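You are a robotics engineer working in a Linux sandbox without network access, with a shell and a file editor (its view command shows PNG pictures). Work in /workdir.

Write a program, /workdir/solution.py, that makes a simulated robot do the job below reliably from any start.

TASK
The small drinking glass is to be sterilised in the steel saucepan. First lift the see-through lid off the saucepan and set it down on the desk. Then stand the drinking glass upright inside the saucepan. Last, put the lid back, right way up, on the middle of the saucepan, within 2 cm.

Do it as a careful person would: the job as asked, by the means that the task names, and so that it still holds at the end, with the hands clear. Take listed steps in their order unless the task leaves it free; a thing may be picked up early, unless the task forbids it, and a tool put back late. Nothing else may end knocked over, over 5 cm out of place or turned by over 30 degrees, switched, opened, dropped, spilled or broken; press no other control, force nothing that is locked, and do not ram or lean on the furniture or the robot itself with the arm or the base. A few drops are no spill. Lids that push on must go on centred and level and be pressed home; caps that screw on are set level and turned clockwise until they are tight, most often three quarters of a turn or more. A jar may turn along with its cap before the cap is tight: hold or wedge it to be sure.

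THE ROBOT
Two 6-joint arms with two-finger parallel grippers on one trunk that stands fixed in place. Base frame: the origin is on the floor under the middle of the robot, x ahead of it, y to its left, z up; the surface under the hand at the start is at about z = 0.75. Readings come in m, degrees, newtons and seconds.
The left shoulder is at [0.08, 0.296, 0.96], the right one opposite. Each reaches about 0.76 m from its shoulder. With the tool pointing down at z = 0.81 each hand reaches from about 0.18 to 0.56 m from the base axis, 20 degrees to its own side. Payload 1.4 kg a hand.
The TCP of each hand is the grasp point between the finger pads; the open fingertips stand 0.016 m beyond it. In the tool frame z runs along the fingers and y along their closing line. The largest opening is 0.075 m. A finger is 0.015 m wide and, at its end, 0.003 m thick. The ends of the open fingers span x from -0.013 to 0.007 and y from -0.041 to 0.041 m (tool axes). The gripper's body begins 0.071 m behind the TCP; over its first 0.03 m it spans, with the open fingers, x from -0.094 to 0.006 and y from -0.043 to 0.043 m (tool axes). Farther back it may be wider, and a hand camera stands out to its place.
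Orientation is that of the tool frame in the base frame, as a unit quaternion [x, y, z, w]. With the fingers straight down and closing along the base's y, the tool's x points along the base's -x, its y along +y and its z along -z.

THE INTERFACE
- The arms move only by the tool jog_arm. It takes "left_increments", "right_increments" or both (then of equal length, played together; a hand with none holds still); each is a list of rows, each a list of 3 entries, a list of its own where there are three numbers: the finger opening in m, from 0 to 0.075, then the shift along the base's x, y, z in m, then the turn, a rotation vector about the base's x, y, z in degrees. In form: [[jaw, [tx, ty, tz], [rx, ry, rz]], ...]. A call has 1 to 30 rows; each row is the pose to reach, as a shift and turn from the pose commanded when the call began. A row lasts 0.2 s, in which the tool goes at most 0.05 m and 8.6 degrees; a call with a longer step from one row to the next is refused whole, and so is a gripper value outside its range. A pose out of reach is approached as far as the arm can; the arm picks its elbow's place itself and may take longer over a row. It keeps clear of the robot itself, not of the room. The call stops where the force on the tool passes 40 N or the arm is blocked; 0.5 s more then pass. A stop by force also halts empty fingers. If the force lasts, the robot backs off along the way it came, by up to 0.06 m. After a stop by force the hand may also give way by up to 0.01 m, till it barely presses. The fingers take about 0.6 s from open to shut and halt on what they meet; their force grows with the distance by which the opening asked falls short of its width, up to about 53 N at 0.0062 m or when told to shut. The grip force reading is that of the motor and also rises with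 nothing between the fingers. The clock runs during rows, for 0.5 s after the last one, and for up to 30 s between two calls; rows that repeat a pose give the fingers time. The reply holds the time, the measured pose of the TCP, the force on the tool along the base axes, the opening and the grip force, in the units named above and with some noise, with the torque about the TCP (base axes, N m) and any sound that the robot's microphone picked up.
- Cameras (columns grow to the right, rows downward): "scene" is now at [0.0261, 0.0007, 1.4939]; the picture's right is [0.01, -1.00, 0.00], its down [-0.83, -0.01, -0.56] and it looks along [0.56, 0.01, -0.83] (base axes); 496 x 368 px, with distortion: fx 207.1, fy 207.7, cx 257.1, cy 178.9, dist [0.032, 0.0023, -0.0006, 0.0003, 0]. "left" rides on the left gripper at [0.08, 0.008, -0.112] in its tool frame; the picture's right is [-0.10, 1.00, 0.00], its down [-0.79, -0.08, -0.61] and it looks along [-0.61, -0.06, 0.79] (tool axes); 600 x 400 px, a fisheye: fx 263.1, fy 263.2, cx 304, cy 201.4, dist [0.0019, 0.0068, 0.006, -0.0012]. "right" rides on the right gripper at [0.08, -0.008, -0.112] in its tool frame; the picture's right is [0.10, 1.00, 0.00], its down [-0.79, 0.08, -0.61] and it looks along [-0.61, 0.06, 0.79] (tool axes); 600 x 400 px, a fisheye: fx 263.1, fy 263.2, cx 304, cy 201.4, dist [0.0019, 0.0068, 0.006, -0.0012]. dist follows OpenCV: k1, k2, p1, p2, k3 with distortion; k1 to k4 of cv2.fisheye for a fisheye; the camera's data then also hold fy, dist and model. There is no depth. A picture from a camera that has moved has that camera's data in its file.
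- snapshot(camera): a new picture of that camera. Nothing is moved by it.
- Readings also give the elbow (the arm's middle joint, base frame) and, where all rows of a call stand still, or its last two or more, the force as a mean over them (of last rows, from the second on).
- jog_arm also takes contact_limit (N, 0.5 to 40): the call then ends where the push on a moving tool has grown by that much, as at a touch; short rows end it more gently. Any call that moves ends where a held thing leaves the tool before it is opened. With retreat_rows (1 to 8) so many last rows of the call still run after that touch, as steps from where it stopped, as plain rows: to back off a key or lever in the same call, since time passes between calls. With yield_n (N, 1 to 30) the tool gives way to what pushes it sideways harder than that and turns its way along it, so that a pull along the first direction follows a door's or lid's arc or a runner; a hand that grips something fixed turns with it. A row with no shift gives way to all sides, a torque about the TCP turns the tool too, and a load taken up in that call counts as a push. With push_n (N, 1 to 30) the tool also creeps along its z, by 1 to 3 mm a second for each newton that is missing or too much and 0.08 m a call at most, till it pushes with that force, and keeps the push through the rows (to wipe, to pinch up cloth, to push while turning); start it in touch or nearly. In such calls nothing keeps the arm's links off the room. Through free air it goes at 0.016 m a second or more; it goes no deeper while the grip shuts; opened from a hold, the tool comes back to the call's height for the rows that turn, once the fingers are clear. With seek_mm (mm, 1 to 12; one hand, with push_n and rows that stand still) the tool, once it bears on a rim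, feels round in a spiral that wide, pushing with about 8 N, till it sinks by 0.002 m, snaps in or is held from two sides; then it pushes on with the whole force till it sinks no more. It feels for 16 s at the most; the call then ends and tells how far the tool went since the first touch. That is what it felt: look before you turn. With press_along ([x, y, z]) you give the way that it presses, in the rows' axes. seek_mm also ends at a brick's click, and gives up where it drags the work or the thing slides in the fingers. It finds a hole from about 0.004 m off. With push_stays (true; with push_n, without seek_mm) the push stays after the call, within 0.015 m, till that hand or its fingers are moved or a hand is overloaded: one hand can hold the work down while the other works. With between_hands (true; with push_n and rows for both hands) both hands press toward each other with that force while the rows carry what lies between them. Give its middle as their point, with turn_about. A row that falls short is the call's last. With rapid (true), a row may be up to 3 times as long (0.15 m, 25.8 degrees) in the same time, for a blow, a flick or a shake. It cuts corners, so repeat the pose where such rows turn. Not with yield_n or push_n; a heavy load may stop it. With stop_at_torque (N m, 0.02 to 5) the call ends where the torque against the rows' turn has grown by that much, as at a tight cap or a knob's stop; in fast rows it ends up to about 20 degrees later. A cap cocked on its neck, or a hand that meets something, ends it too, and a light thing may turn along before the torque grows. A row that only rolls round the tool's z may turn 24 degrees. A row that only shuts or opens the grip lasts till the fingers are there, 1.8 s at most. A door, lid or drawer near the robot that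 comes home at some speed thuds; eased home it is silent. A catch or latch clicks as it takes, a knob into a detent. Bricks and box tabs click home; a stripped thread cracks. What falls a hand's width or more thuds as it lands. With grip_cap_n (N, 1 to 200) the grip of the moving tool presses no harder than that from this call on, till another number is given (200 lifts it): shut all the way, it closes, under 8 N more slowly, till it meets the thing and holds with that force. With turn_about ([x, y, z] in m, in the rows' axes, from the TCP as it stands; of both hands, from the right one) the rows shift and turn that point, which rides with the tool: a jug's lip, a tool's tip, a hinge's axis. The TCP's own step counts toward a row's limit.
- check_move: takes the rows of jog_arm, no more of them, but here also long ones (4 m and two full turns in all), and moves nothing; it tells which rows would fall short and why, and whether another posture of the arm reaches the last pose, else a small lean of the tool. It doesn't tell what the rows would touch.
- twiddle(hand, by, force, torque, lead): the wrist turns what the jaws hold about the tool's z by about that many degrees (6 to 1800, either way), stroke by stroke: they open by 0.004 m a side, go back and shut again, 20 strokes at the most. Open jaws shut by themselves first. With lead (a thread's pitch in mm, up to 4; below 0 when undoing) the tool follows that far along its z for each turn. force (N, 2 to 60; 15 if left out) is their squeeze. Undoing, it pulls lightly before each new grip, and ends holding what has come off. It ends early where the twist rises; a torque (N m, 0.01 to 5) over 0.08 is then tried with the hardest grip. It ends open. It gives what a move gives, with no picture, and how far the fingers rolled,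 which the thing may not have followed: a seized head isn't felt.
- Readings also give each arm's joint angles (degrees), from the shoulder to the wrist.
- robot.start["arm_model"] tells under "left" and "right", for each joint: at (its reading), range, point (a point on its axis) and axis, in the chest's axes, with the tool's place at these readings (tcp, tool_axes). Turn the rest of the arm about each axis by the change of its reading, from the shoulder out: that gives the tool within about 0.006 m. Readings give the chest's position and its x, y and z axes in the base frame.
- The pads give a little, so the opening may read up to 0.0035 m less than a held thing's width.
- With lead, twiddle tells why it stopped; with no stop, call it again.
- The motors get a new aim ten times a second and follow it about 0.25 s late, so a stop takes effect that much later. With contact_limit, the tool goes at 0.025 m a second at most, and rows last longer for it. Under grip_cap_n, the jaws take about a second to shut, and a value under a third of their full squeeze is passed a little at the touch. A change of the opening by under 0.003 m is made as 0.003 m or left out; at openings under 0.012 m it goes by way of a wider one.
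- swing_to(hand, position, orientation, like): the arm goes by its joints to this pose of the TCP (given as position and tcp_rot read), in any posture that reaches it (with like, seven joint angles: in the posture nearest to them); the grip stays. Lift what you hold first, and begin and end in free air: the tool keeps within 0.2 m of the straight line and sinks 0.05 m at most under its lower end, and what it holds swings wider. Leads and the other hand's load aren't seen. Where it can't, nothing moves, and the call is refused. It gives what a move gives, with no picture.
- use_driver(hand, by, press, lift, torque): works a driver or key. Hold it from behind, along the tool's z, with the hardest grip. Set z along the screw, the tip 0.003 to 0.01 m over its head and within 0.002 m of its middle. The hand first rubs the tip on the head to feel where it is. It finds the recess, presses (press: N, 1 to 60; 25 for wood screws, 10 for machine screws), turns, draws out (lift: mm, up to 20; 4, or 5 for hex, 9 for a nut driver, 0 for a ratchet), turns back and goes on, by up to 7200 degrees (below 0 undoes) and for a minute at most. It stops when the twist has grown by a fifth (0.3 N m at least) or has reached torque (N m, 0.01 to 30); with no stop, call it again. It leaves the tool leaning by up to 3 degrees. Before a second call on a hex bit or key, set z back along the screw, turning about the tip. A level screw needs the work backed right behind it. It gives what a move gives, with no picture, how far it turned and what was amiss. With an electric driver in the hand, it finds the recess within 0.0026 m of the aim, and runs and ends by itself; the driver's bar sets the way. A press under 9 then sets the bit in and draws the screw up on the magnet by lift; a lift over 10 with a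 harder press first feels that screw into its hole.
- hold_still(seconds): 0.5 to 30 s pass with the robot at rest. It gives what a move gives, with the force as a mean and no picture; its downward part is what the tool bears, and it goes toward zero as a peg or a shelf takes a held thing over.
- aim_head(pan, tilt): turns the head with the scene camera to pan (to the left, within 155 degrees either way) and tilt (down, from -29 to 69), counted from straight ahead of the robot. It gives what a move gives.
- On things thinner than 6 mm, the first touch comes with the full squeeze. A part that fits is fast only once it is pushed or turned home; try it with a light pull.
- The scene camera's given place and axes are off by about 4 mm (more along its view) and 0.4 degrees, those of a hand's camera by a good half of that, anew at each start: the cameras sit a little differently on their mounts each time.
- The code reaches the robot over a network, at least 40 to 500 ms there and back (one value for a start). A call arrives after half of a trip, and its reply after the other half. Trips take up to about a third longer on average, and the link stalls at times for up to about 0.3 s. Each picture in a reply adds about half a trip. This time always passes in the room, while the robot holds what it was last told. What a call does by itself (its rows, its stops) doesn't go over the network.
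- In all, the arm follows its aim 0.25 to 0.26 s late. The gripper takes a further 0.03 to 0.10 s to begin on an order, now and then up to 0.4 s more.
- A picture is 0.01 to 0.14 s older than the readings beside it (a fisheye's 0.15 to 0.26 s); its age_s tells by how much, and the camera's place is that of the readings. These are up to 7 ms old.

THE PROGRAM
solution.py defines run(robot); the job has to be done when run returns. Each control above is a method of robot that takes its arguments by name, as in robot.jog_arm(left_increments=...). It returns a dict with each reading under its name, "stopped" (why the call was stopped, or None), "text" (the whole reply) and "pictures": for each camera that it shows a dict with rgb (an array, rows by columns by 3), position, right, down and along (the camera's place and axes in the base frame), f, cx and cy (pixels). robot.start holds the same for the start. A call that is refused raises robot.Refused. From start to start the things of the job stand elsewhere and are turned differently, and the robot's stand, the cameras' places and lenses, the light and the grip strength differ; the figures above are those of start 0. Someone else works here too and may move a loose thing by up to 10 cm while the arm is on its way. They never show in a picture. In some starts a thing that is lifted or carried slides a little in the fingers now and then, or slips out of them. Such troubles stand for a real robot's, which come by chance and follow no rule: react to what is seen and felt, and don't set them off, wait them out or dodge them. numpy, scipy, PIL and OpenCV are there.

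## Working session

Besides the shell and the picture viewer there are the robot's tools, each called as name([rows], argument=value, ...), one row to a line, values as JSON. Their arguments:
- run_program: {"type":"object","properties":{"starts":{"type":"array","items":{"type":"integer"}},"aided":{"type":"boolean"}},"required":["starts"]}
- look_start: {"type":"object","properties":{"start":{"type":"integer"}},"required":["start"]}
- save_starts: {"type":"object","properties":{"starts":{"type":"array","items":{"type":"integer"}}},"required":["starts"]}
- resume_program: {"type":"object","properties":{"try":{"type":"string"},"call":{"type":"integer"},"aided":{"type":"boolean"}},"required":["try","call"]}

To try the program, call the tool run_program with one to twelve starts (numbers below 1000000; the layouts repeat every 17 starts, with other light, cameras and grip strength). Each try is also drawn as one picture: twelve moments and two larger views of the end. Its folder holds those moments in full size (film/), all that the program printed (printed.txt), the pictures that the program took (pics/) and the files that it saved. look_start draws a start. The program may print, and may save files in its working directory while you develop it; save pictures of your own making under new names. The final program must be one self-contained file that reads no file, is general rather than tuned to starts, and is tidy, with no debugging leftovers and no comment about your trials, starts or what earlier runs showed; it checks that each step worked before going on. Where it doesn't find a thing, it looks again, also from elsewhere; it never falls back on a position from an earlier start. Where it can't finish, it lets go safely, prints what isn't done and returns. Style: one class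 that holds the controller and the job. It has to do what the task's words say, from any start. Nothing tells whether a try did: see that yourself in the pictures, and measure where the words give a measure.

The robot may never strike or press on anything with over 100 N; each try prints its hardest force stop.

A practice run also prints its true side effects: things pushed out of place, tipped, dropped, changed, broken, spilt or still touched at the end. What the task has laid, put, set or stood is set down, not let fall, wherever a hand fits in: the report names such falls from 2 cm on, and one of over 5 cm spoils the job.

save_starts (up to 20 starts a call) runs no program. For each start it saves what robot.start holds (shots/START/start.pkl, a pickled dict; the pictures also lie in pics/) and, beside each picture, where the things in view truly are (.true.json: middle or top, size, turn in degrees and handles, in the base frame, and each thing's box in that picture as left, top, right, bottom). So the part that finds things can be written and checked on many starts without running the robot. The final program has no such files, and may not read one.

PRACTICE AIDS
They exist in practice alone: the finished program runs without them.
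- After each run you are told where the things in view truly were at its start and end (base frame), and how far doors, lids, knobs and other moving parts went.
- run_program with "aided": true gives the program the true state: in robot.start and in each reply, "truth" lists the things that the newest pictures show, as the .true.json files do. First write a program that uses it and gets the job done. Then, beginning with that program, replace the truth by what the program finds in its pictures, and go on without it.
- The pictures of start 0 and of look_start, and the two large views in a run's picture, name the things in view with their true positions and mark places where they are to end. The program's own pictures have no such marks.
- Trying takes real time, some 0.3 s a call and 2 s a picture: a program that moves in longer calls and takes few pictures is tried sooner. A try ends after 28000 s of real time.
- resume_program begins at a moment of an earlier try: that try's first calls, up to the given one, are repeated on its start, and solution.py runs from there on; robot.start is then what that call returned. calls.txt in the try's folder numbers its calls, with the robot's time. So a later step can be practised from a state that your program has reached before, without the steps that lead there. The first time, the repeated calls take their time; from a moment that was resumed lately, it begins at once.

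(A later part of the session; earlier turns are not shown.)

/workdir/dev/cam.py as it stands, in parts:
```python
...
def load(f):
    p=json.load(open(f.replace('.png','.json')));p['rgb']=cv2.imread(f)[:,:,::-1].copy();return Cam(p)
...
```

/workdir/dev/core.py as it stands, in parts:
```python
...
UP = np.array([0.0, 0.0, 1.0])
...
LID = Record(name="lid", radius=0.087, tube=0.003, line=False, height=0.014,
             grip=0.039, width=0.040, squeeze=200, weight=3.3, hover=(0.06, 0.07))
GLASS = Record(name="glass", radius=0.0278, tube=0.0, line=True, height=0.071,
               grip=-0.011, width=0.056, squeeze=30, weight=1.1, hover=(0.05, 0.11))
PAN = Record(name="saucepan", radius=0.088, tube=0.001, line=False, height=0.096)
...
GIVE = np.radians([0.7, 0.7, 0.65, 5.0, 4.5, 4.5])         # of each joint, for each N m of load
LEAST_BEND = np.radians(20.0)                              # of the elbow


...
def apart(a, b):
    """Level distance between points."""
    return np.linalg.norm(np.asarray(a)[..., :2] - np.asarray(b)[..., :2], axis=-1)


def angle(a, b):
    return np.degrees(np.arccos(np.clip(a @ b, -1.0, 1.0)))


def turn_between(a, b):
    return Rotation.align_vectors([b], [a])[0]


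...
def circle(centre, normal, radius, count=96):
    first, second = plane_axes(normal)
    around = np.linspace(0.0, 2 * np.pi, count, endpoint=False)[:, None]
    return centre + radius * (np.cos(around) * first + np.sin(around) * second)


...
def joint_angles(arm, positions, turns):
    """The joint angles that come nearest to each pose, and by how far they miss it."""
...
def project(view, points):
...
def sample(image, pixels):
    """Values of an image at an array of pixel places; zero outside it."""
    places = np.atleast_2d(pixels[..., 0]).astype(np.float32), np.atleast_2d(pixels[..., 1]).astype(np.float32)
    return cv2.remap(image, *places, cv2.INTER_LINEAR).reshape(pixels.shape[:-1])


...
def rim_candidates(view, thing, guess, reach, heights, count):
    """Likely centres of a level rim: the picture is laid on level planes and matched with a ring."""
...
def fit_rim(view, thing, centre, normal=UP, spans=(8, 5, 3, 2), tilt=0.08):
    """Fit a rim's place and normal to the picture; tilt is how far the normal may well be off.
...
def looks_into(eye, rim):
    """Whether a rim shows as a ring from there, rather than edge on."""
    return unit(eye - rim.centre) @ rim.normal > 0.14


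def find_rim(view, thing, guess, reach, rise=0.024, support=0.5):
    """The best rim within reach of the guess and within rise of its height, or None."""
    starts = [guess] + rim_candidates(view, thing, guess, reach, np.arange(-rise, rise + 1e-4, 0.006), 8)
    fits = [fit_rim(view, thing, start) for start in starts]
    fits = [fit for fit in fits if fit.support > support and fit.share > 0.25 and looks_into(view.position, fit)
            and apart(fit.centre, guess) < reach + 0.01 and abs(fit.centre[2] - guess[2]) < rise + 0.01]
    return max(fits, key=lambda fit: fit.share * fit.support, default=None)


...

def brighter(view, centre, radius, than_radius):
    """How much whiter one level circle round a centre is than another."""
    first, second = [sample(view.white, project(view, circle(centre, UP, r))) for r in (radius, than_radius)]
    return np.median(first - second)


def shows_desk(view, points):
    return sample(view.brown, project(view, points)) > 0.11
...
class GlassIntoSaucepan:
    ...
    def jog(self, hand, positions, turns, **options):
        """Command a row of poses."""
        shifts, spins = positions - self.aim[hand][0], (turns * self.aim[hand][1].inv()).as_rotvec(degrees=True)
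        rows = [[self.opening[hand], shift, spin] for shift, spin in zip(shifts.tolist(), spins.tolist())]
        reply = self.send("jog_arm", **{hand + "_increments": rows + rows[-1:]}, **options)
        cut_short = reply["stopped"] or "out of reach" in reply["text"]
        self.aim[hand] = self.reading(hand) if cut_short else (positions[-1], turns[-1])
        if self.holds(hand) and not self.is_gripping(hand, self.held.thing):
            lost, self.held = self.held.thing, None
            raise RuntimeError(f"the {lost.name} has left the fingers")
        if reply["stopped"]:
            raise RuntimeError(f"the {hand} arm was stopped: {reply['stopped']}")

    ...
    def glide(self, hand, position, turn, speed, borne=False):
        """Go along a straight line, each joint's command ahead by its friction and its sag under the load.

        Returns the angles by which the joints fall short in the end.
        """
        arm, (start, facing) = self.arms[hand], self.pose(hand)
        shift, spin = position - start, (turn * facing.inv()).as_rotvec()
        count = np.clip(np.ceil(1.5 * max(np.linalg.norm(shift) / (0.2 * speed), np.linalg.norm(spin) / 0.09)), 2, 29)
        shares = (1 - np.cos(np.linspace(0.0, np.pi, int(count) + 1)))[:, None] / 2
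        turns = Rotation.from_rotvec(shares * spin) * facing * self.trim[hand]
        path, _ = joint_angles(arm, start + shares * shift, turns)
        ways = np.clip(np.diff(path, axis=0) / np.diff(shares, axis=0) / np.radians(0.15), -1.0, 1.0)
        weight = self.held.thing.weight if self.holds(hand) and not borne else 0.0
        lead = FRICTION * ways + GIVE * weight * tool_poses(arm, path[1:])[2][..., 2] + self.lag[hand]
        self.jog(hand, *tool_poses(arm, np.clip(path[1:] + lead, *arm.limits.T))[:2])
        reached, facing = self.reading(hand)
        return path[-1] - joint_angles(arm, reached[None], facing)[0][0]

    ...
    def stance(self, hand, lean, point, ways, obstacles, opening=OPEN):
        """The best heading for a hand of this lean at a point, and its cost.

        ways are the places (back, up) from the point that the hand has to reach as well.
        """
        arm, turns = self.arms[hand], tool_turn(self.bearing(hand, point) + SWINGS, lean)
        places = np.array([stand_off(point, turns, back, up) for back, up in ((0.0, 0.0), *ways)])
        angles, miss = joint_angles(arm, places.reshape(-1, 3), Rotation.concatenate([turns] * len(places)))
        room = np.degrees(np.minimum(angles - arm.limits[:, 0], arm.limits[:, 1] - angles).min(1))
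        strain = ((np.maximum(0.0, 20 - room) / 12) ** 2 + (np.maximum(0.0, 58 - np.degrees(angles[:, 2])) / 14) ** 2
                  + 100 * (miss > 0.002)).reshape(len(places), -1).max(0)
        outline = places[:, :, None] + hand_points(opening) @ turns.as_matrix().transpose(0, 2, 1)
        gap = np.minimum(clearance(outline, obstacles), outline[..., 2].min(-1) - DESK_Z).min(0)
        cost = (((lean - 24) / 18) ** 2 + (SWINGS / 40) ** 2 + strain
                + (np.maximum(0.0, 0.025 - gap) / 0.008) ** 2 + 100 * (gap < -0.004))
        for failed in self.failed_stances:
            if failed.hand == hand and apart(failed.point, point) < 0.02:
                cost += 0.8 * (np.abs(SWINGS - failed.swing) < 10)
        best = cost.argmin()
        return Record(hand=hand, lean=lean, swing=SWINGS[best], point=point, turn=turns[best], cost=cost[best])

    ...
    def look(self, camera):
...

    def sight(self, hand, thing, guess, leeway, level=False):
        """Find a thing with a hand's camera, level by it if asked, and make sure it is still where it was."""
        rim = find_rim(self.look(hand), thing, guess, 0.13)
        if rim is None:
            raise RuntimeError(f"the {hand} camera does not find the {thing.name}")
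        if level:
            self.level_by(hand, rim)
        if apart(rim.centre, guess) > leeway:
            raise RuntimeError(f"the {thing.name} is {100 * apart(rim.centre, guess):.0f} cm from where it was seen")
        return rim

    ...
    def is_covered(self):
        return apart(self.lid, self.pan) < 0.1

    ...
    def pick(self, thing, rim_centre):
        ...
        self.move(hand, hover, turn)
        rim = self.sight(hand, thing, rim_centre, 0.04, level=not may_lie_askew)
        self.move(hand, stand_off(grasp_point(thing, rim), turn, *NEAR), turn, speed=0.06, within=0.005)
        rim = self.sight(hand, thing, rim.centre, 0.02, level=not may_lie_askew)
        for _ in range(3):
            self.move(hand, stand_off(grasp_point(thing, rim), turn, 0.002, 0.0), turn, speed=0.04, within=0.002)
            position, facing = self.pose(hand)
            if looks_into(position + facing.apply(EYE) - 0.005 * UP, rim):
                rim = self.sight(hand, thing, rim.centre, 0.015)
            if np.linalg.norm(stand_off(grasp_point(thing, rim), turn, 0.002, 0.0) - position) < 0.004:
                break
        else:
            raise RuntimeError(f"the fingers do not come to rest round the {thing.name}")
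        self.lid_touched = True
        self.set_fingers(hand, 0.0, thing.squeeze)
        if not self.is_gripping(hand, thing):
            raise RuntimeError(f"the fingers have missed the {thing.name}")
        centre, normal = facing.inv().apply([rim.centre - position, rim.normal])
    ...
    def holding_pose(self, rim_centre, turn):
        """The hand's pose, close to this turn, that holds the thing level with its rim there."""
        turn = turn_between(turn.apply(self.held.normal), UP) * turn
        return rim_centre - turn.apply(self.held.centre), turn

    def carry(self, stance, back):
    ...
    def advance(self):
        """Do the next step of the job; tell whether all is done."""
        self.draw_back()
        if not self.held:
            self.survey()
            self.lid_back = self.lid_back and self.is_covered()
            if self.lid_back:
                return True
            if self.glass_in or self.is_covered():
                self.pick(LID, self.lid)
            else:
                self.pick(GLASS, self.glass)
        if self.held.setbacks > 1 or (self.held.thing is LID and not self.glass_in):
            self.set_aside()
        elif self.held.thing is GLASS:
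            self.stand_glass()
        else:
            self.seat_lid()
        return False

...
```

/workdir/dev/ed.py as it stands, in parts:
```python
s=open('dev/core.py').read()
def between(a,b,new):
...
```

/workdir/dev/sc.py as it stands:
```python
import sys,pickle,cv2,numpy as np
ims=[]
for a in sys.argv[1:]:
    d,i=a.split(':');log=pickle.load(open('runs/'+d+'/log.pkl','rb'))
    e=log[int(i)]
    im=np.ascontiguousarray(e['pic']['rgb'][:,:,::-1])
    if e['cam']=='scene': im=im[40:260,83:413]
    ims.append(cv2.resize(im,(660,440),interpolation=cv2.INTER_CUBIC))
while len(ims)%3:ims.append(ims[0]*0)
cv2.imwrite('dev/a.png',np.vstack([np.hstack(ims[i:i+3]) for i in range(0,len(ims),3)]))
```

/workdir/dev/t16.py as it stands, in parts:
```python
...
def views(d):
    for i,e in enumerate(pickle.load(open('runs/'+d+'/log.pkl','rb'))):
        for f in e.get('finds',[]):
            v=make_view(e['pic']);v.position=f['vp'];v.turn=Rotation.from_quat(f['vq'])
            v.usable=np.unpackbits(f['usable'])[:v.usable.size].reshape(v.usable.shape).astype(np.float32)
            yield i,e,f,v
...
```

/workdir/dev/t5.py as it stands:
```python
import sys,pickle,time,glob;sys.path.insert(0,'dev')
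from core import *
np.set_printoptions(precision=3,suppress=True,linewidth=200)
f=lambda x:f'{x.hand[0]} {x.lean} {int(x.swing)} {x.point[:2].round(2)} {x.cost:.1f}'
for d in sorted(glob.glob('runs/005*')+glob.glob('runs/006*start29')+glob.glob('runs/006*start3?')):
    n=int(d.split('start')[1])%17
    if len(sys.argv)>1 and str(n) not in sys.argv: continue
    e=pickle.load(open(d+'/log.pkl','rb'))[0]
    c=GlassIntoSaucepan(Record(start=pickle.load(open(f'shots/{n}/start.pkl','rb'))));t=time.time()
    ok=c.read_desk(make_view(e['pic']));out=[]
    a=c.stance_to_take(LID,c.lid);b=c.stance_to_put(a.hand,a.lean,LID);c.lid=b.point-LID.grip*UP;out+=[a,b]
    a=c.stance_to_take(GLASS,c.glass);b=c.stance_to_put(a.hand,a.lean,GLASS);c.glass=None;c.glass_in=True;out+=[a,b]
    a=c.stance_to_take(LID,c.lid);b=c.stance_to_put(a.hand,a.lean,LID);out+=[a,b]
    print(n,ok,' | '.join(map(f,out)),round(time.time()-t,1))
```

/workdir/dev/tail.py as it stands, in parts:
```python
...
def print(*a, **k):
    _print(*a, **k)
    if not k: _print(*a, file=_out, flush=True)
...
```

```bash
cd /workdir && cp dev/core.py dev/core_v3.py && python - <<'EOF'
p='dev/core.py';s=open(p).read()
def rep(a,b):
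    global s
    assert s.count(a)==1,(s.count(a),a)
    s=s.replace(a,b)
rep('''        """Command a row of poses."""
        shifts, spins = positions - self.aim[hand][0], (turns * self.aim[hand][1].inv()).as_rotvec(degrees=True)
        rows = [[self.opening[hand], shift, spin] for shift, spin in zip(shifts.tolist(), spins.tolist())]
''','''        """Command a row of poses, with a few more before them if the first is far off."""
        start, facing = self.aim[hand]
        steps = np.hstack([positions - start, (turns * facing.inv()).as_rotvec(degrees=True)])
        more = min(4, int(max(np.linalg.norm(steps[0, :3]) / 0.025, np.linalg.norm(steps[0, 3:]) / 5.0)))
        steps = np.vstack([np.linspace(0.0, steps[0], more + 2)[1:-1], steps])
        rows = [[self.opening[hand], step[:3], step[3:]] for step in steps.tolist()]
''')
rep("np.linalg.norm(spin) / 0.09)), 2, 29)","np.linalg.norm(spin) / 0.09)), 2, 25)")
rep('''        angles, miss = joint_angles(arm, places.reshape(-1, 3), Rotation.concatenate([turns] * len(places)))
''','''        read_turns = Rotation.concatenate([turns * self.trim[hand]] * len(places))
        angles, miss = joint_angles(arm, places.reshape(-1, 3), read_turns)
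''')
rep("(np.maximum(0.0, 58 - np.degrees(angles[:, 2])) / 14) ** 2","(np.maximum(0.0, 60 - np.degrees(angles[:, 2])) / 12) ** 2")
rep('''        """The hand's pose, close to this turn, that holds the thing level with its rim there."""
        turn = turn_between(turn.apply(self.held.normal), UP) * turn
        return rim_centre - turn.apply(self.held.centre), turn
''','''        """The hand's pose, close to this turn, that holds the thing with its rim there, as level as reach allows."""
        hand = self.held.hand
        leaning = Rotation.from_rotvec(np.outer(np.arange(13), [0.0, -1.0, 0.0]), degrees=True)
        turns = turn_between(turn.apply(self.held.normal), UP) * turn * leaning
        positions = rim_centre - turns.apply(self.held.centre)
        angles, miss = joint_angles(self.arms[hand], positions, turns * self.trim[hand])
        best = (np.maximum(0.0, EASY_BEND - angles[:, 2]) + 50 * np.maximum(0.0, miss - 0.002)).argmin()
        return positions[best], turns[best]
''')
rep('''LEAST_BEND = np.radians(20.0)                              # of the elbow
''','''LEAST_BEND, EASY_BEND = np.radians([20.0, 36.0])           # of the elbow
''')
rep('''    def sight(self, hand, thing, guess, leeway, level=False):
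        """Find a thing with a hand's camera, level by it if asked, and make sure it is still where it was."""
        rim = find_rim(self.look(hand), thing, guess, 0.13)
''','''    def sight(self, hand, thing, guess, leeway, level=False, if_hidden=None):
        """Find a thing with a hand's camera, level by it if asked, and make sure it is still where it was."""
        rim = find_rim(self.look(hand), thing, guess, 0.13) or if_hidden
''')
rep("rim = self.sight(hand, thing, rim.centre, 0.015)\n            if np","rim = self.sight(hand, thing, rim.centre, 0.015, if_hidden=rim)\n            if np")
rep('''            self.lid_back = self.lid_back and self.is_covered()
''','''            self.lid_back = self.lid_back and apart(self.lid, self.pan) < 0.02
''')
open(p,'w').write(s)
EOF
cat > dev/t17.py <<'EOF'
# all candidate fits of logged hand views of the lid (not held) and of the pan, with their truth
import sys,glob,pickle;sys.path.insert(0,'dev')
from t16 import *
from multiprocessing import Pool
def work(d):
    out=[]
    try: it=list(views(d))
    except Exception as e: return out
    for i,e,f,v in it:
        T=e['truth']
        if f['thing']!='lid' or e['held'] or 'saucepan lid' not in T or 'saucepan' not in T or f['reach']<.1: continue
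        L=T['saucepan lid']
        if L['centre'][2]<.8: continue
        y=np.radians(T['saucepan']['yaw']);P=np.array(T['saucepan']['centre'])-0.083*np.array([np.cos(y),np.sin(y),0])
        if apart(P,L['centre'])<.008: continue
        g=f['guess'];st=[g]+rim_candidates(v,LID,g,.13,np.arange(-.024,.0241,.006),8)
        fits=[fit_rim(v,LID,s) for s in st]
        fits=[x for x in fits if x.support>.5 and x.share>.25 and looks_into(v.position,x) and apart(x.centre,g)<.14 and abs(x.centre[2]-g[2])<.034]
        seen=[];rows=[]
        for x in sorted(fits,key=lambda x:-x.share*x.support):
            if any(np.linalg.norm(x.centre-s)<.004 for s in seen): continue
            seen.append(x.centre)
            ring=lambda r,u:sample(v.white,project(v,circle(x.centre+u*x.normal,x.normal,r)))
            rows.append((x.share*x.support,apart(x.centre,L['centre']),apart(x.centre,g),apart(x.centre,P),np.median(ring(.083,.003)-ring(.066,.008))))
        out.append((d,i,e['tag'],apart(P,L['centre']),L['tilt'],rows))
    return out
if __name__=='__main__':
    ds=[d[5:] for d in sorted(glob.glob('runs/0*')) if d[5:8]>='010']
    R=sum(Pool(4).map(work,ds),[])
    pickle.dump(R,open('dev/t17.pkl','wb'))
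    for d,i,tag,off,tilt,rows in R:
        print(d,i,tag[-8:],f'off{1000*off:.0f} t{tilt}',' | '.join(f'{s:.2f} L{1000*a:.0f} g{1000*b:.0f} P{1000*c:.0f} b{k:.2f}' for s,a,b,c,k in rows[:3]))
EOF
nproc; time python dev/t17.py
```

```text
2
013_start1 29 seat_lid off15 t8 0.90 L8 g17 P23 b0.54 | 0.47 L16 g24 P30 b0.49 | 0.38 L10 g3 P6 b0.13
013_start6 24 seat_lid off39 t0 0.89 L7 g41 P36 b0.47 | 0.43 L44 g1 P7 b0.02
013_start7 24 seat_lid off20 t12 0.92 L10 g25 P30 b0.60 | 0.47 L14 g2 P6 b-0.01 | 0.35 L20 g35 P39 b0.59
014_start1 24 seat_lid off13 t8 0.92 L11 g17 P23 b0.39 | 0.47 L19 g25 P31 b0.47 | 0.40 L10 g2 P9 b0.06
014_start1 26 mpt/pick off13 t8 0.93 L11 g8 P22 b0.44 | 0.43 L10 g18 P9 b0.13 | 0.35 L20 g14 P32 b0.46
014_start1 27 mpt/pick off13 t8 0.75 L12 g2 P24 b0.42 | 0.27 L17 g13 P22 b0.09 | 0.26 L4 g13 P10 b0.18
014_start1 28 mpt/pick off13 t8 0.45 L13 g0 P24 b0.34 | 0.20 L11 g15 P11 b0.02
014_start6 26 seat_lid off41 t0 0.90 L7 g42 P37 b0.50 | 0.51 L46 g1 P7 b0.03
014_start6 28 mpt/pick off41 t0 0.73 L6 g9 P38 b0.50 | 0.50 L7 g5 P46 b0.45 | 0.38 L45 g48 P7 b0.04
014_start6 29 mpt/pick off41 t0 0.61 L9 g3 P37 b0.51 | 0.49 L7 g6 P44 b0.40 | 0.22 L21 g16 P24 b0.08
014_start6 30 mpt/pick off41 t0 0.43 L9 g1 P37 b0.46 | 0.33 L46 g41 P9 b0.07
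014_start7 30 seat_lid off20 t12 0.94 L6 g22 P26 b0.63 | 0.48 L17 g3 P5 b0.02 | 0.39 L16 g32 P36 b0.49
014_start7 32 mpt/pick off20 t12 0.56 L13 g17 P9 b0.37 | 0.53 L38 g42 P19 b0.23 | 0.34 L20 g24 P12 b0.48
014_start7 33 mpt/pick off20 t12 0.71 L37 g24 P18 b0.38 | 0.65 L12 g1 P9 b0.52 | 0.40 L41 g28 P22 b0.40
014_start7 35 mpt/pick off20 t12 0.88 L8 g5 P27 b0.53 | 0.58 L16 g19 P4 b0.06 | 0.42 L4 g3 P24 b0.44
014_start7 36 mpt/pick off20 t12 0.82 L7 g2 P27 b0.48 | 0.37 L16 g23 P5 b0.03 | 0.28 L15 g9 P35 b0.38
014_start7 37 mpt/pick off20 t12 0.72 L7 g2 P27 b0.47 | 0.24 L5 g4 P25 b0.35
016_start61 30 mpt/pick off52 t0 0.63 L59 g57 P7 b0.05 | 0.56 L5 g4 P48 b0.59 | 0.39 L5 g5 P50 b0.35
016_start61 32 mpt/pick off52 t0 0.59 L6 g5 P47 b0.44 | 0.50 L59 g57 P7 b0.05 | 0.44 L10 g11 P53 b0.23
016_start61 33 mpt/pick off52 t0 0.50 L58 g52 P6 b0.05 | 0.40 L5 g2 P48 b0.29 | 0.35 L4 g2 P49 b0.24
016_start61 35 mpt/pick off52 t0 0.56 L57 g56 P7 b0.01 | 0.52 L5 g5 P49 b0.63 | 0.39 L5 g5 P49 b0.46
016_start61 37 mpt/pick off52 t0 0.63 L7 g5 P46 b0.34 | 0.52 L59 g57 P7 b0.05 | 0.30 L11 g9 P45 b0.16
016_start61 38 mpt/pick off52 t0 0.59 L58 g51 P6 b0.09 | 0.46 L5 g2 P47 b0.26 | 0.34 L17 g16 P51 b0.25
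016_start61 40 mpt/pick off52 t0 0.61 L4 g5 P51 b0.58 | 0.52 L56 g54 P7 b0.02 | 0.33 L2 g3 P52 b0.43
016_start61 41 mpt/pick off52 t0 0.44 L58 g56 P7 b0.01 | 0.44 L5 g2 P48 b0.52
016_start61 43 mpt/pick off52 t0 0.55 L5 g4 P48 b0.56 | 0.53 L58 g56 P6 b0.03 | 0.43 L5 g6 P50 b0.34
016_start61 44 mpt/pick off52 t0 0.47 L58 g54 P7 b0.01 | 0.39 L6 g1 P47 b0.55 | 0.26 L53 g49 P2 b-0.03
016_start61 46 mpt/pick off52 t0 0.61 L6 g4 P47 b0.41 | 0.46 L59 g57 P7 b0.03 | 0.43 L10 g11 P53 b0.20
016_start61 47 mpt/pick off52 t0 0.49 L58 g52 P5 b0.04 | 0.43 L4 g2 P48 b0.31 | 0.34 L4 g2 P49 b0.25
016_start61 49 mpt/pick off52 t0 0.56 L58 g56 P7 b0.01 | 0.50 L5 g5 P49 b0.64 | 0.34 L5 g5 P49 b0.43
016_start61 51 mpt/pick off52 t0 0.68 L61 g59 P8 b0.07 | 0.52 L9 g6 P44 b0.44 | 0.30 L100 g97 P50 b-0.01
016_start61 53 mpt/pick off52 t0 0.66 L5 g6 P53 b0.43 | 0.50 L53 g51 P7 b0.04 | 0.39 L5 g6 P56 b0.32
016_start61 54 mpt/pick off52 t0 0.56 L4 g3 P50 b0.35 | 0.47 L56 g56 P7 b0.05 | 0.32 L3 g3 P51 b0.25
016_start61 55 mpt/pick off52 t0 0.44 L58 g55 P8 b0.01 | 0.38 L4 g2 P49 b0.12 | 0.24 L64 g61 P13 b0.00
016_start61 57 mpt/pick off52 t0 0.69 L7 g5 P46 b0.33 | 0.59 L60 g58 P7 b0.05 | 0.29 L11 g9 P45 b0.15
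016_start61 58 mpt/pick off52 t0 0.56 L58 g51 P6 b0.10 | 0.48 L5 g3 P47 b0.23 | 0.40 L12 g11 P50 b0.19
016_start62 50 seat_lid off36 t0 0.40 L4 g46 P38 b0.20 | 0.39 L4 g42 P34 b0.16 | 0.33 L18 g29 P22 b0.02
016_start62 52 mpt/pick off36 t0 0.45 L7 g18 P29 b0.20 | 0.41 L11 g18 P26 b0.30 | 0.30 L44 g24 P9 b0.13
016_start62 53 mpt/pick off36 t0 0.66 L8 g1 P29 b0.19 | 0.30 L33 g27 P25 b0.17 | 0.29 L42 g35 P7 b0.10
016_start62 54 mpt/pick off36 t0 0.26 L8 g1 P28 b0.12
real	0m45.448s
user	0m47.085s
sys	0m10.031s
```

```bash
cd /workdir && python - <<'EOF'
p='dev/core.py';s=open(p).read()
def rep(a,b):
    global s
    assert s.count(a)==1,(s.count(a),a)
    s=s.replace(a,b)
rep('''def brighter(view, centre, radius, than_radius):
    """How much whiter one level circle round a centre is than another."""
    first, second = [sample(view.white, project(view, circle(centre, UP, r))) for r in (radius, than_radius)]
    return np.median(first - second)


''','')
rep('''def find_rim(view, thing, guess, reach, rise=0.024, support=0.5):
    """The best rim within reach of the guess and within rise of its height, or None."""
''','''def brighter(view, centre, radius, than_radius, normal=UP):
    """How much whiter one circle round a centre is than another."""
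    first, second = [sample(view.white, project(view, circle(centre, normal, r))) for r in (radius, than_radius)]
    return np.median(first - second)


def merit(view, thing, fit, guess):
    """How well a fit stands for the thing; the lid's bright band tells its rim from the saucepan's."""
    band = brighter(view, fit.centre + 0.003 * fit.normal, 0.083, 0.066, fit.normal) if thing is LID else 0.0
    return fit.share * fit.support + np.clip(band, 0.0, 0.2) - 3 * apart(fit.centre, guess)


def find_rim(view, thing, guess, reach, rise=0.024, support=0.5):
    """The best rim within reach of the guess and within rise of its height, or None."""
''')
rep("return max(fits, key=lambda fit: fit.share * fit.support, default=None)","return max(fits, key=lambda fit: merit(view, thing, fit, guess), default=None)")
open(p,'w').write(s)
EOF
cat > dev/t18.py <<'EOF'
import sys,glob,pickle;sys.path.insert(0,'dev')
from t16 import *
from multiprocessing import Pool
TH=dict(lid=LID,glass=GLASS,saucepan=PAN)
def work(d):
    out=[];n=0
    try: it=list(views(d))
    except Exception as e: return 0,out
    for i,e,f,v in it:
        n+=1
        r=find_rim(v,TH[f['thing']],f['guess'],f['reach'],f['rise'],support=.4 if f['reach']<.02 else .5);o=f['res']
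        if (r is None)!=(o is None) or (r is not None and np.linalg.norm(r.centre-o['centre'])>.0015):
            T=e['truth'].get({'lid':'saucepan lid','glass':'small glass'}.get(f['thing'],'x'))
            sh=lambda c,s:f"{s:.2f} g{1000*apart(c,f['guess']):.0f} dz{1000*(c[2]-f['guess'][2]):.0f} T{1000*apart(c,T['centre']) if T else -1:.0f}"
            out.append(f"{d} {i} {e['tag'][-8:]} {f['thing']} held={bool(e['held'])} old {o and sh(o['centre'],o['share']*o['support'])} new {r and sh(r.centre,r.share*r.support)}")
    return n,out
if __name__=='__main__':
    ds=[d[5:] for d in sorted(glob.glob('runs/0*')) if d[5:8]>='014']
    R=Pool(2).map(work,ds)
    print(sum(n for n,_ in R));print('\n'.join(l for _,o in R for l in o))
EOF
time OMP_NUM_THREADS=1 python dev/t18.py
```

```text
1017
014_start11 64 seat_lid lid held=True old 0.22 g1 dz-5 T8 new 0.21 g1 dz1 T7
014_start6 11 nd_glass glass held=True old 0.41 g4 dz2 T8 new 0.41 g2 dz2 T7
014_start7 33 mpt/pick lid held=False old 0.71 g24 dz-12 T37 new 0.65 g1 dz-4 T12
015_start47 12 nd_glass glass held=True old 0.30 g1 dz-1 T2 new 0.30 g0 dz-0 T3
016_start61 30 mpt/pick lid held=False old 0.63 g57 dz-7 T59 new 0.56 g4 dz4 T5
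016_start61 33 mpt/pick lid held=False old 0.50 g52 dz-12 T58 new 0.40 g2 dz-2 T5
016_start61 35 mpt/pick lid held=False old 0.56 g56 dz-10 T57 new 0.52 g5 dz2 T5
016_start61 38 mpt/pick lid held=False old 0.59 g51 dz-12 T58 new 0.46 g2 dz-2 T5
016_start61 41 mpt/pick lid held=False old 0.44 g56 dz-11 T58 new 0.44 g2 dz1 T5
016_start61 44 mpt/pick lid held=False old 0.47 g54 dz-11 T58 new 0.39 g1 dz-1 T6
016_start61 47 mpt/pick lid held=False old 0.49 g52 dz-12 T58 new 0.43 g2 dz-2 T4
016_start61 49 mpt/pick lid held=False old 0.56 g56 dz-10 T58 new 0.50 g5 dz2 T5
016_start61 51 mpt/pick lid held=False old 0.68 g59 dz1 T61 new 0.52 g6 dz9 T9
016_start61 55 mpt/pick lid held=False old 0.44 g55 dz-12 T58 new 0.38 g2 dz4 T4
016_start61 58 mpt/pick lid held=False old 0.56 g51 dz-12 T58 new 0.48 g3 dz-2 T5
016_start62 24 mpt/pick lid held=True old 0.29 g7 dz-16 T18 new 0.27 g2 dz-1 T10
016_start62 45 seat_lid lid held=True old 0.28 g11 dz-8 T19 new 0.24 g2 dz0 T9
016_start62 47 seat_lid lid held=True old 0.32 g9 dz-7 T14 new 0.28 g0 dz0 T23
016_start62 56 seat_lid lid held=True old 0.19 g0 dz-1 T9 new 0.19 g6 dz-8 T14
016_start62 57 seat_lid lid held=True old 0.20 g1 dz-4 T10 new 0.17 g0 dz1 T10
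real	1m30.907s
user	1m56.482s
sys	0m3.140s
```

```bash
cd /workdir && python dev/t5.py 2>&1 | cut -c1-230
```

```text
0 True l 30 0 [0.58 0.14] 0.2 | l 30 0 [0.4  0.33] 0.4 | l 25 0 [0.32 0.01] 0.0 | l 25 0 [0.58 0.14] 1.0 | l 30 0 [0.4  0.33] 0.1 | l 30 0 [0.58 0.14] 0.2 5.8
1 True l 30 0 [0.52 0.02] 0.1 | l 30 0 [0.4  0.26] 0.4 | l 25 0 [ 0.35 -0.14] 0.0 | l 25 0 [0.53 0.02] 0.8 | l 30 0 [0.4  0.26] 0.1 | l 30 0 [0.52 0.02] 0.1 6.8
2 True l 25 0 [0.42 0.15] 0.0 | l 25 0 [0.42 0.41] 0.4 | l 20 0 [ 0.41 -0.08] 0.1 | l 20 0 [0.42 0.15] 0.5 | l 25 0 [0.42 0.41] 0.0 | l 25 0 [0.42 0.15] 0.0 6.5
3 True l 25 0 [0.54 0.17] 0.0 | l 25 0 [0.36 0.37] 0.3 | l 20 0 [ 0.27 -0.18] 0.2 | l 20 0 [0.54 0.17] 0.5 | l 25 0 [0.36 0.37] 0.0 | l 25 0 [0.54 0.17] 0.0 7.5
4 True l 30 0 [0.57 0.12] 0.1 | l 30 0 [0.49 0.47] 1.3 | l 25 0 [ 0.28 -0.07] 0.0 | l 25 0 [0.58 0.12] 0.9 | l 30 0 [0.49 0.47] 0.1 | l 30 0 [0.57 0.12] 0.1 7.3
5 True l 40 0 [0.62 0.14] 0.8 | l 40 0 [0.4  0.29] 1.1 | l 35 0 [ 0.43 -0.02] 0.4 | l 35 0 [0.63 0.14] 2.0 | l 40 0 [0.4  0.29] 0.8 | l 40 0 [0.62 0.14] 0.8 4.9
6 True l 25 0 [0.54 0.16] 0.0 | l 25 0 [0.42 0.4 ] 0.3 | l 20 0 [ 0.38 -0.08] 0.0 | l 20 0 [0.54 0.16] 0.5 | l 25 0 [0.42 0.4 ] 0.0 | l 25 0 [0.54 0.16] 0.0 5.6
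7 True r 25 0 [0.42 0.07] 0.0 | r 25 0 [ 0.33 -0.34] 0.9 | r 20 0 [ 0.29 -0.12] 0.0 | r 20 0 [0.42 0.07] 0.5 | r 25 0 [ 0.33 -0.34] 0.0 | r 25 0 [0.42 0.07] 0.0 6.1
8 True l 25 0 [0.54 0.19] 0.0 | l 25 0 [0.36 0.38] 1.0 | l 40 0 [ 0.51 -0.12] 1.0 | l 40 0 [0.55 0.19] 3.3 | l 25 0 [0.36 0.38] 0.0 | l 25 0 [0.54 0.19] 0.0 5.0
9 True l 25 0 [0.48 0.01] 0.0 | l 25 0 [0.39 0.26] 0.3 | l 20 0 [ 0.3 -0.1] 0.0 | l 20 0 [0.48 0.01] 0.5 | l 25 0 [0.39 0.26] 0.0 | l 25 0 [0.48 0.01] 0.0 6.7
10 True r 40 0 [ 0.61 -0.08] 0.9 | r 40 0 [ 0.4  -0.34] 1.1 | r 35 0 [ 0.33 -0.09] 0.4 | r 35 0 [ 0.62 -0.08] 2.4 | r 40 0 [ 0.4  -0.34] 0.8 | r 40 0 [ 0.61 -0.08] 0.9 5.2
11 True l 60 8 [0.68 0.02] 4.7 | l 60 16 [0.44 0.38] 5.3 | l 55 0 [ 0.37 -0.16] 3.0 | l 55 0 [0.69 0.02] 14.1 | l 60 16 [0.44 0.38] 4.8 | l 60 8 [0.68 0.02] 4.7 4.5
12 True r 40 0 [ 0.6  -0.07] 0.8 | r 40 0 [0.38 0.07] 2.0 | r 35 0 [ 0.43 -0.18] 0.4 | r 35 0 [ 0.61 -0.07] 2.2 | r 40 0 [0.38 0.07] 0.8 | r 40 0 [ 0.6  -0.07] 0.8 5.2
13 True l 35 0 [0.6 0.1] 0.6 | l 35 0 [0.4  0.28] 0.6 | l 30 0 [ 0.38 -0.01] 0.1 | l 30 0 [0.61 0.1 ] 1.7 | l 35 0 [0.4  0.28] 0.4 | l 35 0 [0.6 0.1] 0.6 5.3
14 True l 25 0 [0.53 0.22] 0.0 | l 25 0 [0.38 0.41] 0.7 | l 35 0 [ 0.41 -0.17] 0.4 | l 35 0 [0.54 0.22] 2.0 | l 25 0 [0.38 0.41] 0.0 | l 25 0 [0.53 0.22] 0.0 5.2
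15 True l 25 0 [0.51 0.11] 0.0 | l 25 0 [0.41 0.39] 0.3 | r 40 0 [ 0.45 -0.17] 0.8 | r 40 0 [0.51 0.12] 3.5 | l 25 0 [0.41 0.39] 0.0 | l 25 0 [0.51 0.11] 0.0 5.5
16 True l 25 0 [0.51 0.04] 0.0 | l 25 0 [0.4  0.28] 0.3 | r 30 0 [ 0.46 -0.27] 0.1 | r 30 0 [0.52 0.05] 1.2 | l 25 0 [0.4  0.28] 0.0 | l 25 0 [0.51 0.04] 0.0 5.5
```

```bash
cd /workdir && cat runs/016_start62/printed.txt | cut -c1-120; grep -n "LOOK 4[2-9]\|LOOK 50" runs/016_start62/log.txt | cut -c1-20 | head -1; awk '/LOOK 42 /,/LOOK 51 /' runs/016_start62/log.txt | cut -c1-175 | sed 's/sag \[[^]]*\]//'
```

```text
Setback: the left camera does not find the lid.
Setback: the left camera does not find the lid.
Setback: the left camera does not find the lid.
Setback: the left camera does not find the lid.
Setback: the left camera does not find the lid.
Setback: the left camera does not find the lid.
Setback: the lid is 5 cm from where it was seen.
Done: the glass stands in the saucepan and the lid is back on.
191:  LOOK 42 #138 t
  LOOK 42 #138 t=297.0 attempt/pick left [('n lid', [0.437, 0.45, 0.779], 0), ('glass', [0.683, 0.013, 0.791], 0), ('cepan', [0.608, 0.076, 0.799], 0)]
    find lid [0.4469 0.4493 0.7595] d=[ 0.9 -2.2 -1.4] n=[ 0.1 -0. ] share 0.62 sup 0.78
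   #139 pick/move l at [0.4444 0.4492 0.7988] err [-0.6  0.2  0.3] [ 0.  -0.1 -0.2]  el 144 F [-2.9, -0.2, 2.8] w 0.0749
  LOOK 43 #140 t=300.2 attempt/pick left [('n lid', [0.437, 0.45, 0.779], 0), ('glass', [0.683, 0.013, 0.791], 0), ('cepan', [0.608, 0.076, 0.799], 0)]
    find lid [0.4464 0.4488 0.7592] d=[-0.6 -0.5 -0.3] n=[-1.4 -0.3] share 0.57 sup 0.57
  fingers#141 0.0 0.0393 53.4 [0.4457 0.4495 0.7996]
   #142 pick/move l at [0.4453 0.4499 0.8263] err [0.9 0.7 1.5] [ 0.2 -0.1  0. ]  el 143 F [0.0, 0.2, -6.4] w 0.0393
  LOOK 44 #143 t=305.5 attempt/pick left [('n lid', [0.435, 0.451, 0.805], 0), ('glass', [0.683, 0.013, 0.791], 0), ('cepan', [0.608, 0.076, 0.799], 0)]
    find lid [0.4471 0.4485 0.7858] d=[-0.2 -1.1 -0.9] n=[-1.3 -0.5] share 0.58 sup 0.58
PLAN left 60 24 [0.686, 0.022, 0.889] 7.7
   #144 rise/move l at [0.4406 0.4487 0.8769] err [ 0.3 -0.7  0.6] [-0.  -0.4  0.1]  el 141 F [0.6, -0.5, -6.6] w 0.0393
   #145 rise/move l at [0.4108 0.4457 0.9504] err [ 0.3 -0.5  0.4] [ 0.  -0.4  0.3]  el 138 F [0.5, -0.4, -5.8] w 0.0393
   #146 carry/move l at [0.6156 0.0223 0.9535] err [-0.1  0.7  3.5] [-0.1  0.  -0.1]  el 65 F [-8.6, 5.5, -3.9] w 0.0393
  LOOK 45 #147 t=317.3 attempt/seat_lid left [('n lid', [0.606, 0.023, 0.93], 1), ('glass', [0.683, 0.013, 0.791], 0), ('cepan', [0.608, 0.076, 0.799], 0)]
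    find lid [0.6237 0.029  0.9052] d=[ 6.6  8.5 -7.8] n=[ 1.1 -3. ] share 0.53 sup 0.53
    find saucepan [0.6784 0.0196 0.8477] d=[-7.3 -2.   1.7] n=[-1.1 -0.1] share 0.43 sup 1.00
   #148 seat_lid/move l at [0.6329 0.0147 0.9446] err [ 0.6 -0.6  4.7] [-0.1 -0.3 -0.3]  el 64 F [-0.2, -0.8, -2.6] w 0.0393
   #149 seat_lid/move l at [0.632  0.0145 0.9422] err [-0.3 -0.8  2.3] [ 0.1 -0.2 -0.1]  el 64 F [1.2, 0.0, -0.5] w 0.0393
  LOOK 46 #150 t=321.2 attempt/seat_lid left [('n lid', [0.623, 0.012, 0.918], 3), ('glass', [0.683, 0.013, 0.791], 0), ('cepan', [0.608, 0.076, 0.799], 0)]
    find lid [0.6431 0.0198 0.8933] d=[ 1.9  1.1 -0.6] n=[1.  0.4] share 0.55 sup 0.55
    find saucepan [0.6778 0.0211 0.846 ] d=[ 1.4  1.7 -0.5] n=[-0.1 -0. ] share 0.40 sup 1.00
   #151 seat_lid/move l at [0.6652 0.0153 0.9271] err [-0.4 -0.1  0.5] [-0.3  0.4  0.3]  el 52 F [-7.8, 4.8, -4.6] w 0.0393
   #152 set_down/move l at [0.665  0.0147 0.9179] err [-0.6 -0.7 -0.7] [-0.1 -0.   0.2]  el 54 F [-1.0, 0.9, -1.2] w 0.0393
  LOOK 47 #153 t=326.1 attempt/seat_lid left [('n lid', [0.656, 0.012, 0.894], 4), ('glass', [0.683, 0.013, 0.791], 0), ('cepan', [0.608, 0.076, 0.799], 0)]
    find lid [0.6698 0.0147 0.8619] d=[-7.2 -5.6 -7.3] n=[-3.9  3.6] share 0.52 sup 0.61
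   #154 set_down/move l at [0.6767 0.0172 0.9272] err [ 0.  -0.4  1.2] [-0.2 -0.2  0. ]  el 30 F [-9.0, 4.2, -4.3] w 0.0393
  LOOK 48 #155 t=328.3 attempt/seat_lid left [('n lid', [0.666, 0.015, 0.903], 1), ('glass', [0.683, 0.013, 0.791], 0), ('cepan', [0.608, 0.076, 0.799], 0)]
    find lid [0.6916 0.0196 0.8708] d=[13.8 -1.  -0.3] n=[ 1.4 -0.2] share 0.53 sup 0.55
   #156 set_down/move l at [0.6621 0.0192 0.9211] err [ 0.8  0.2 -4.8] [ 0.1  0.6 -0.1]  el 48 F [7.9, -4.8, -2.4] w 0.0393
   #157 set_down/move l at [0.6612 0.0199 0.9205] err [-0.1  0.9 -5.4] [ 0.2  0.5 -0.2]  el 49 F [6.3, -3.2, -3.3] w 0.0393
   #158 set_down/move l at [0.6611 0.0198 0.9236] err [-0.2  0.8 -2.3] [ 0.   0.2 -0.1]  el 49 F [6.8, -4.3, -5.2] w 0.0393
   #159 set_down/move l at [0.6609 0.0198 0.924 ] err [-0.4  0.8 -1.9] [0.2 0.1 0.3]  el 49 F [-1.6, 1.2, -3.5] w 0.0393
   #160 set_down/move l at [0.6619 0.0191 0.9263] err [0.6 0.1 0.4] [-0.  -0.2 -0. ]  el 49 F [5.4, -2.3, -2.9] w 0.0393
  LOOK 49 #161 t=336.0 attempt/seat_lid left [('n lid', [0.653, 0.02, 0.901], 1), ('glass', [0.683, 0.013, 0.791], 0), ('cepan', [0.608, 0.076, 0.799], 0)]
    find lid [0.6897 0.0162 0.8695] d=[11.3 -5.  -0.8] n=[ 0.4 -0.5] share 0.58 sup 0.58
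   #162 set_down/move l at [0.6491 0.0237 0.9269] err [-0.3 -0.8  0.4] [ 0.1 -0.1 -0.1]  el 59 F [-0.4, 1.6, -4.6] w 0.0393
   #163 seat_lid/set_down l at [0.6501 0.0252 0.9201] err [0.7 0.7 5.6] [-0.2 -0.6  0.1]  el 61 F [1.8, -0.7, -1.5] w 0.0393
   #164 seat_lid/set_down l at [0.6497 0.024  0.9184] err [ 0.3 -0.5  8.9] [-0.3 -0.7  0.1]  el 61 F [2.4, -0.5, -1.3] w 0.0393
   #165 seat_lid/set_down l at [0.6503 0.0238 0.9138] err [ 0.9 -0.7  9.3] [-0.4 -0.8  0. ]  el 62 F [-5.9, 3.4, -1.6] w 0.0393
   #166 seat_lid/set_down l at [0.6432 0.0268 0.8964] err [ -7.1   3.  -15.4] [ 1.5  2.5 -0.2]  el 63 F [-3.4, 2.0, -1.2] w 0.0393
  fingers#167 0.075 0.0749 0.0 [0.6454 0.0255 0.8992]
   #168 set_down/move l at [0.6443 0.0228 0.9576] err [-0.  -1.  -1.2] [0.2 0.1 0.1]  el 57 F [0.1, 1.1, -2.1] w 0.0749
   #169 set_down/move l at [0.5893 0.0235 0.9845] err [-1.  -0.3  0.7] [ 0.1 -0.2  0.1]  el 74 F [5.6, -4.2, 0.9] w 0.0749
  LOOK 50 #170 t=353.5 attempt/seat_lid left [('n lid', [0.634, 0.028, 0.872], 0), ('glass', [0.683, 0.013, 0.791], 0), ('cepan', [0.608, 0.076, 0.799], 0)]
    find lid [0.6331 0.0322 0.8562] d=[-44.6  11.1   6.3] n=[-3.2  3.1] share 0.49 sup 0.82
Setback: the lid is 5 cm from where it was seen.
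   #171 park/move l at [0.2883 0.3794 1.1031] err [-1.6 -0.7  3.1] [ 0.3 -1.1  0.1]  el 108 F [-0.2, -2.5, -3.5] w 0.0749
  LOOK 51 #173 t=361.0 attempt/survey scene [('n lid', [0.634, 0.028, 0.872], 0), ('glass', [0.683, 0.013, 0.791], 0), ('cepan', [0.608, 0.076, 0.799], 0)]
```

```bash
cd /workdir && cat > dev/t19.py <<'EOF'
import sys,glob,pickle;sys.path.insert(0,'dev')
from core import *
np.set_printoptions(precision=0,suppress=True,linewidth=220)
big=[];allv={}
for d in sorted(glob.glob('runs/01[0256]*')):
    try: log=pickle.load(open(d+'/log.pkl','rb'))
    except Exception: continue
    for i,e in enumerate(log):
        if not e['held'] or e['cam']=='scene': continue
        f=e['finds'][0];th=LID if f['thing']=='lid' else GLASS
        h=e['cam'];p=np.array(e['st'][h+'_position']);t=Rotation.from_quat(e['st'][h+'_tcp_rot'])*Rotation.from_quat(e['trim'][h]).inv()
        lean=angle(t.apply([0,0,1.]),-UP)
        old=e['held'][1]+th.grip*e['held'][2]
        if f['res'] is None: allv.setdefault((th.name,int(lean//10*10)),[]).append(np.nan);continue
        new=t.inv().apply(f['res']['centre']+th.grip*f['res']['normal']-p)
        allv.setdefault((th.name,int(lean//10*10)),[]).append(np.linalg.norm(new-old))
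        if np.linalg.norm(new-old)>.005: big.append(f"{d[5:]} {i} {th.name} lean{lean:.0f} old{old*1000} new{new*1000} {f['res']['share']:.2f} {f['res']['support']:.2f}")
for k,v in sorted(allv.items()): v=np.array(v)*1000;print(k,len(v),'none',np.isnan(v).sum(),np.nanpercentile(v,[50,90,100]).round(1).tolist())
print('\n'.join(big))
EOF
python dev/t19.py; python dev/sc.py 016_start62:44 016_start62:46 016_start62:47 016_start62:48
```

```text
('glass', 10) 33 none 0 [2.6, 5.5, 18.2]
('glass', 20) 93 none 0 [1.7, 4.3, 16.9]
('glass', 30) 60 none 0 [1.6, 5.7, 15.6]
('glass', 50) 5 none 5 [nan, nan, nan]
('lid', 20) 145 none 0 [0.7, 3.9, 5.9]
('lid', 30) 77 none 0 [0.8, 5.7, 8.8]
('lid', 40) 5 none 0 [0.5, 1.7, 2.5]
('lid', 50) 9 none 1 [8.9, 17.7, 17.8]
('lid', 60) 5 none 0 [3.1, 12.9, 12.9]
010_start0 11 glass lean20 old[-1. -1. -2.] new[ 3. -0. -6.] 0.49 1.00
010_start10 4 lid lean35 old[-2. -0.  2.] new[ 3. -2.  3.] 0.64 0.84
010_start8 10 glass lean36 old[-4. -1.  1.] new[-5.  2.  6.] 0.58 1.00
010_start8 11 glass lean35 old[-5.  2.  6.] new[ 3.  3. -3.] 0.48 0.94
012_start12 20 lid lean35 old[-2.  1.  2.] new[0. 3. 8.] 0.52 0.67
012_start12 21 lid lean35 old[0. 3. 8.] new[ 1. -2.  1.] 0.67 0.85
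012_start13 11 glass lean30 old[-3. -1.  1.] new[ 1. -2. -4.] 0.40 0.78
012_start13 12 glass lean30 old[ 1. -2. -4.] new[-2. -0.  0.] 0.38 0.69
012_start2 22 lid lean25 old[-3. -1.  2.] new[ 1. -2.  5.] 0.58 0.80
012_start35 4 lid lean30 old[-2. -1.  2.] new[-0.  4.  3.] 0.60 0.81
012_start35 10 glass lean25 old[-3. -1.  1.] new[ 1.  3. -1.] 0.55 1.00
012_start35 11 glass lean25 old[ 1.  3. -1.] new[ 5.  3. -6.] 0.40 0.83
012_start38 11 glass lean20 old[1. 0. 0.] new[ 6.  1. -5.] 0.48 0.98
012_start39 4 lid lean35 old[-3.  1. -1.] new[0. 0. 3.] 0.64 0.82
012_start8 11 glass lean35 old[-3.  2.  3.] new[ 1.  2. -2.] 0.45 0.86
015_start40 20 lid lean25 old[-0.  2.  1.] new[ 2. -3.  4.] 0.61 0.82
015_start41 4 lid lean25 old[-3.  3.  1.] new[2. 4. 4.] 0.62 0.86
015_start43 10 glass lean20 old[-2.  0.  2.] new[ 4.  1. 19.] 0.62 0.98
015_start46 4 lid lean35 old[0. 1. 1.] new[4. 3. 5.] 0.65 0.84
015_start46 20 lid lean36 old[-0.  0.  2.] new[4. 3. 5.] 0.57 0.74
015_start47 4 lid lean35 old[-2.  1.  2.] new[ 2. -1.  0.] 0.67 0.88
015_start47 11 glass lean30 old[-0. -1.  2.] new[ 4. -1. -3.] 0.38 0.72
015_start49 10 glass lean35 old[-2. -1.  3.] new[11.  1. 12.] 0.59 1.00
016_start54 4 lid lean25 old[-2. -3.  2.] new[-1.  3.  2.] 0.67 0.90
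016_start54 11 glass lean20 old[-5.  2.  1.] new[-1.  2. -5.] 0.46 0.94
016_start55 4 lid lean30 old[-2. -2.  3.] new[-3.  3.  2.] 0.65 0.85
016_start55 10 glass lean20 old[-2. -2.  1.] new[-0.  3.  0.] 0.50 0.98
016_start55 13 glass lean21 old[ 3.  3. -4.] new[-0.  3.  0.] 0.50 0.96
016_start56 4 lid lean35 old[-2.  1.  0.] new[2. 3. 4.] 0.66 0.86
016_start58 10 glass lean20 old[-2.  0.  1.] new[ 4. -1. 17.] 0.64 1.00
016_start59 12 glass lean36 old[-2. -3.  2.] new[-6. -1.  7.] 0.44 0.72
016_start59 13 glass lean35 old[-6. -1.  7.] new[ 1. -1. -1.] 0.44 0.79
016_start60 11 glass lean20 old[1. 0. 1.] new[ 5.  0. 10.] 0.59 1.00
016_start61 5 lid lean36 old[-0.  2.  2.] new[ 6.  2. -2.] 0.59 0.81
016_start61 26 lid lean35 old[1. 2. 2.] new[ 6.  2. -2.] 0.55 0.75
016_start61 28 lid lean35 old[ 5.  2. -2.] new[11.  2. -5.] 0.52 0.74
016_start62 24 lid lean60 old[0. 0. 2.] new[11.  6. 15.] 0.51 0.58
016_start62 25 lid lean60 old[11.  6. 15.] new[ 2. -1.  1.] 0.49 0.49
016_start62 45 lid lean60 old[ 1. -2.  1.] new[ 4.  5. 12.] 0.53 0.53
016_start62 47 lid lean62 old[ 3.  6. 15.] new[14.  3. 10.] 0.52 0.61
016_start62 48 lid lean59 old[14.  3. 10.] new[ 7.  2. 23.] 0.53 0.55
016_start62 49 lid lean60 old[ 7.  2. 23.] new[ 1. -3. 33.] 0.58 0.58
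numpy/lib/_nanfunctions_impl.py:1406: RuntimeWarning: All-NaN slice encountered
  return _nanquantile_unchecked(
```

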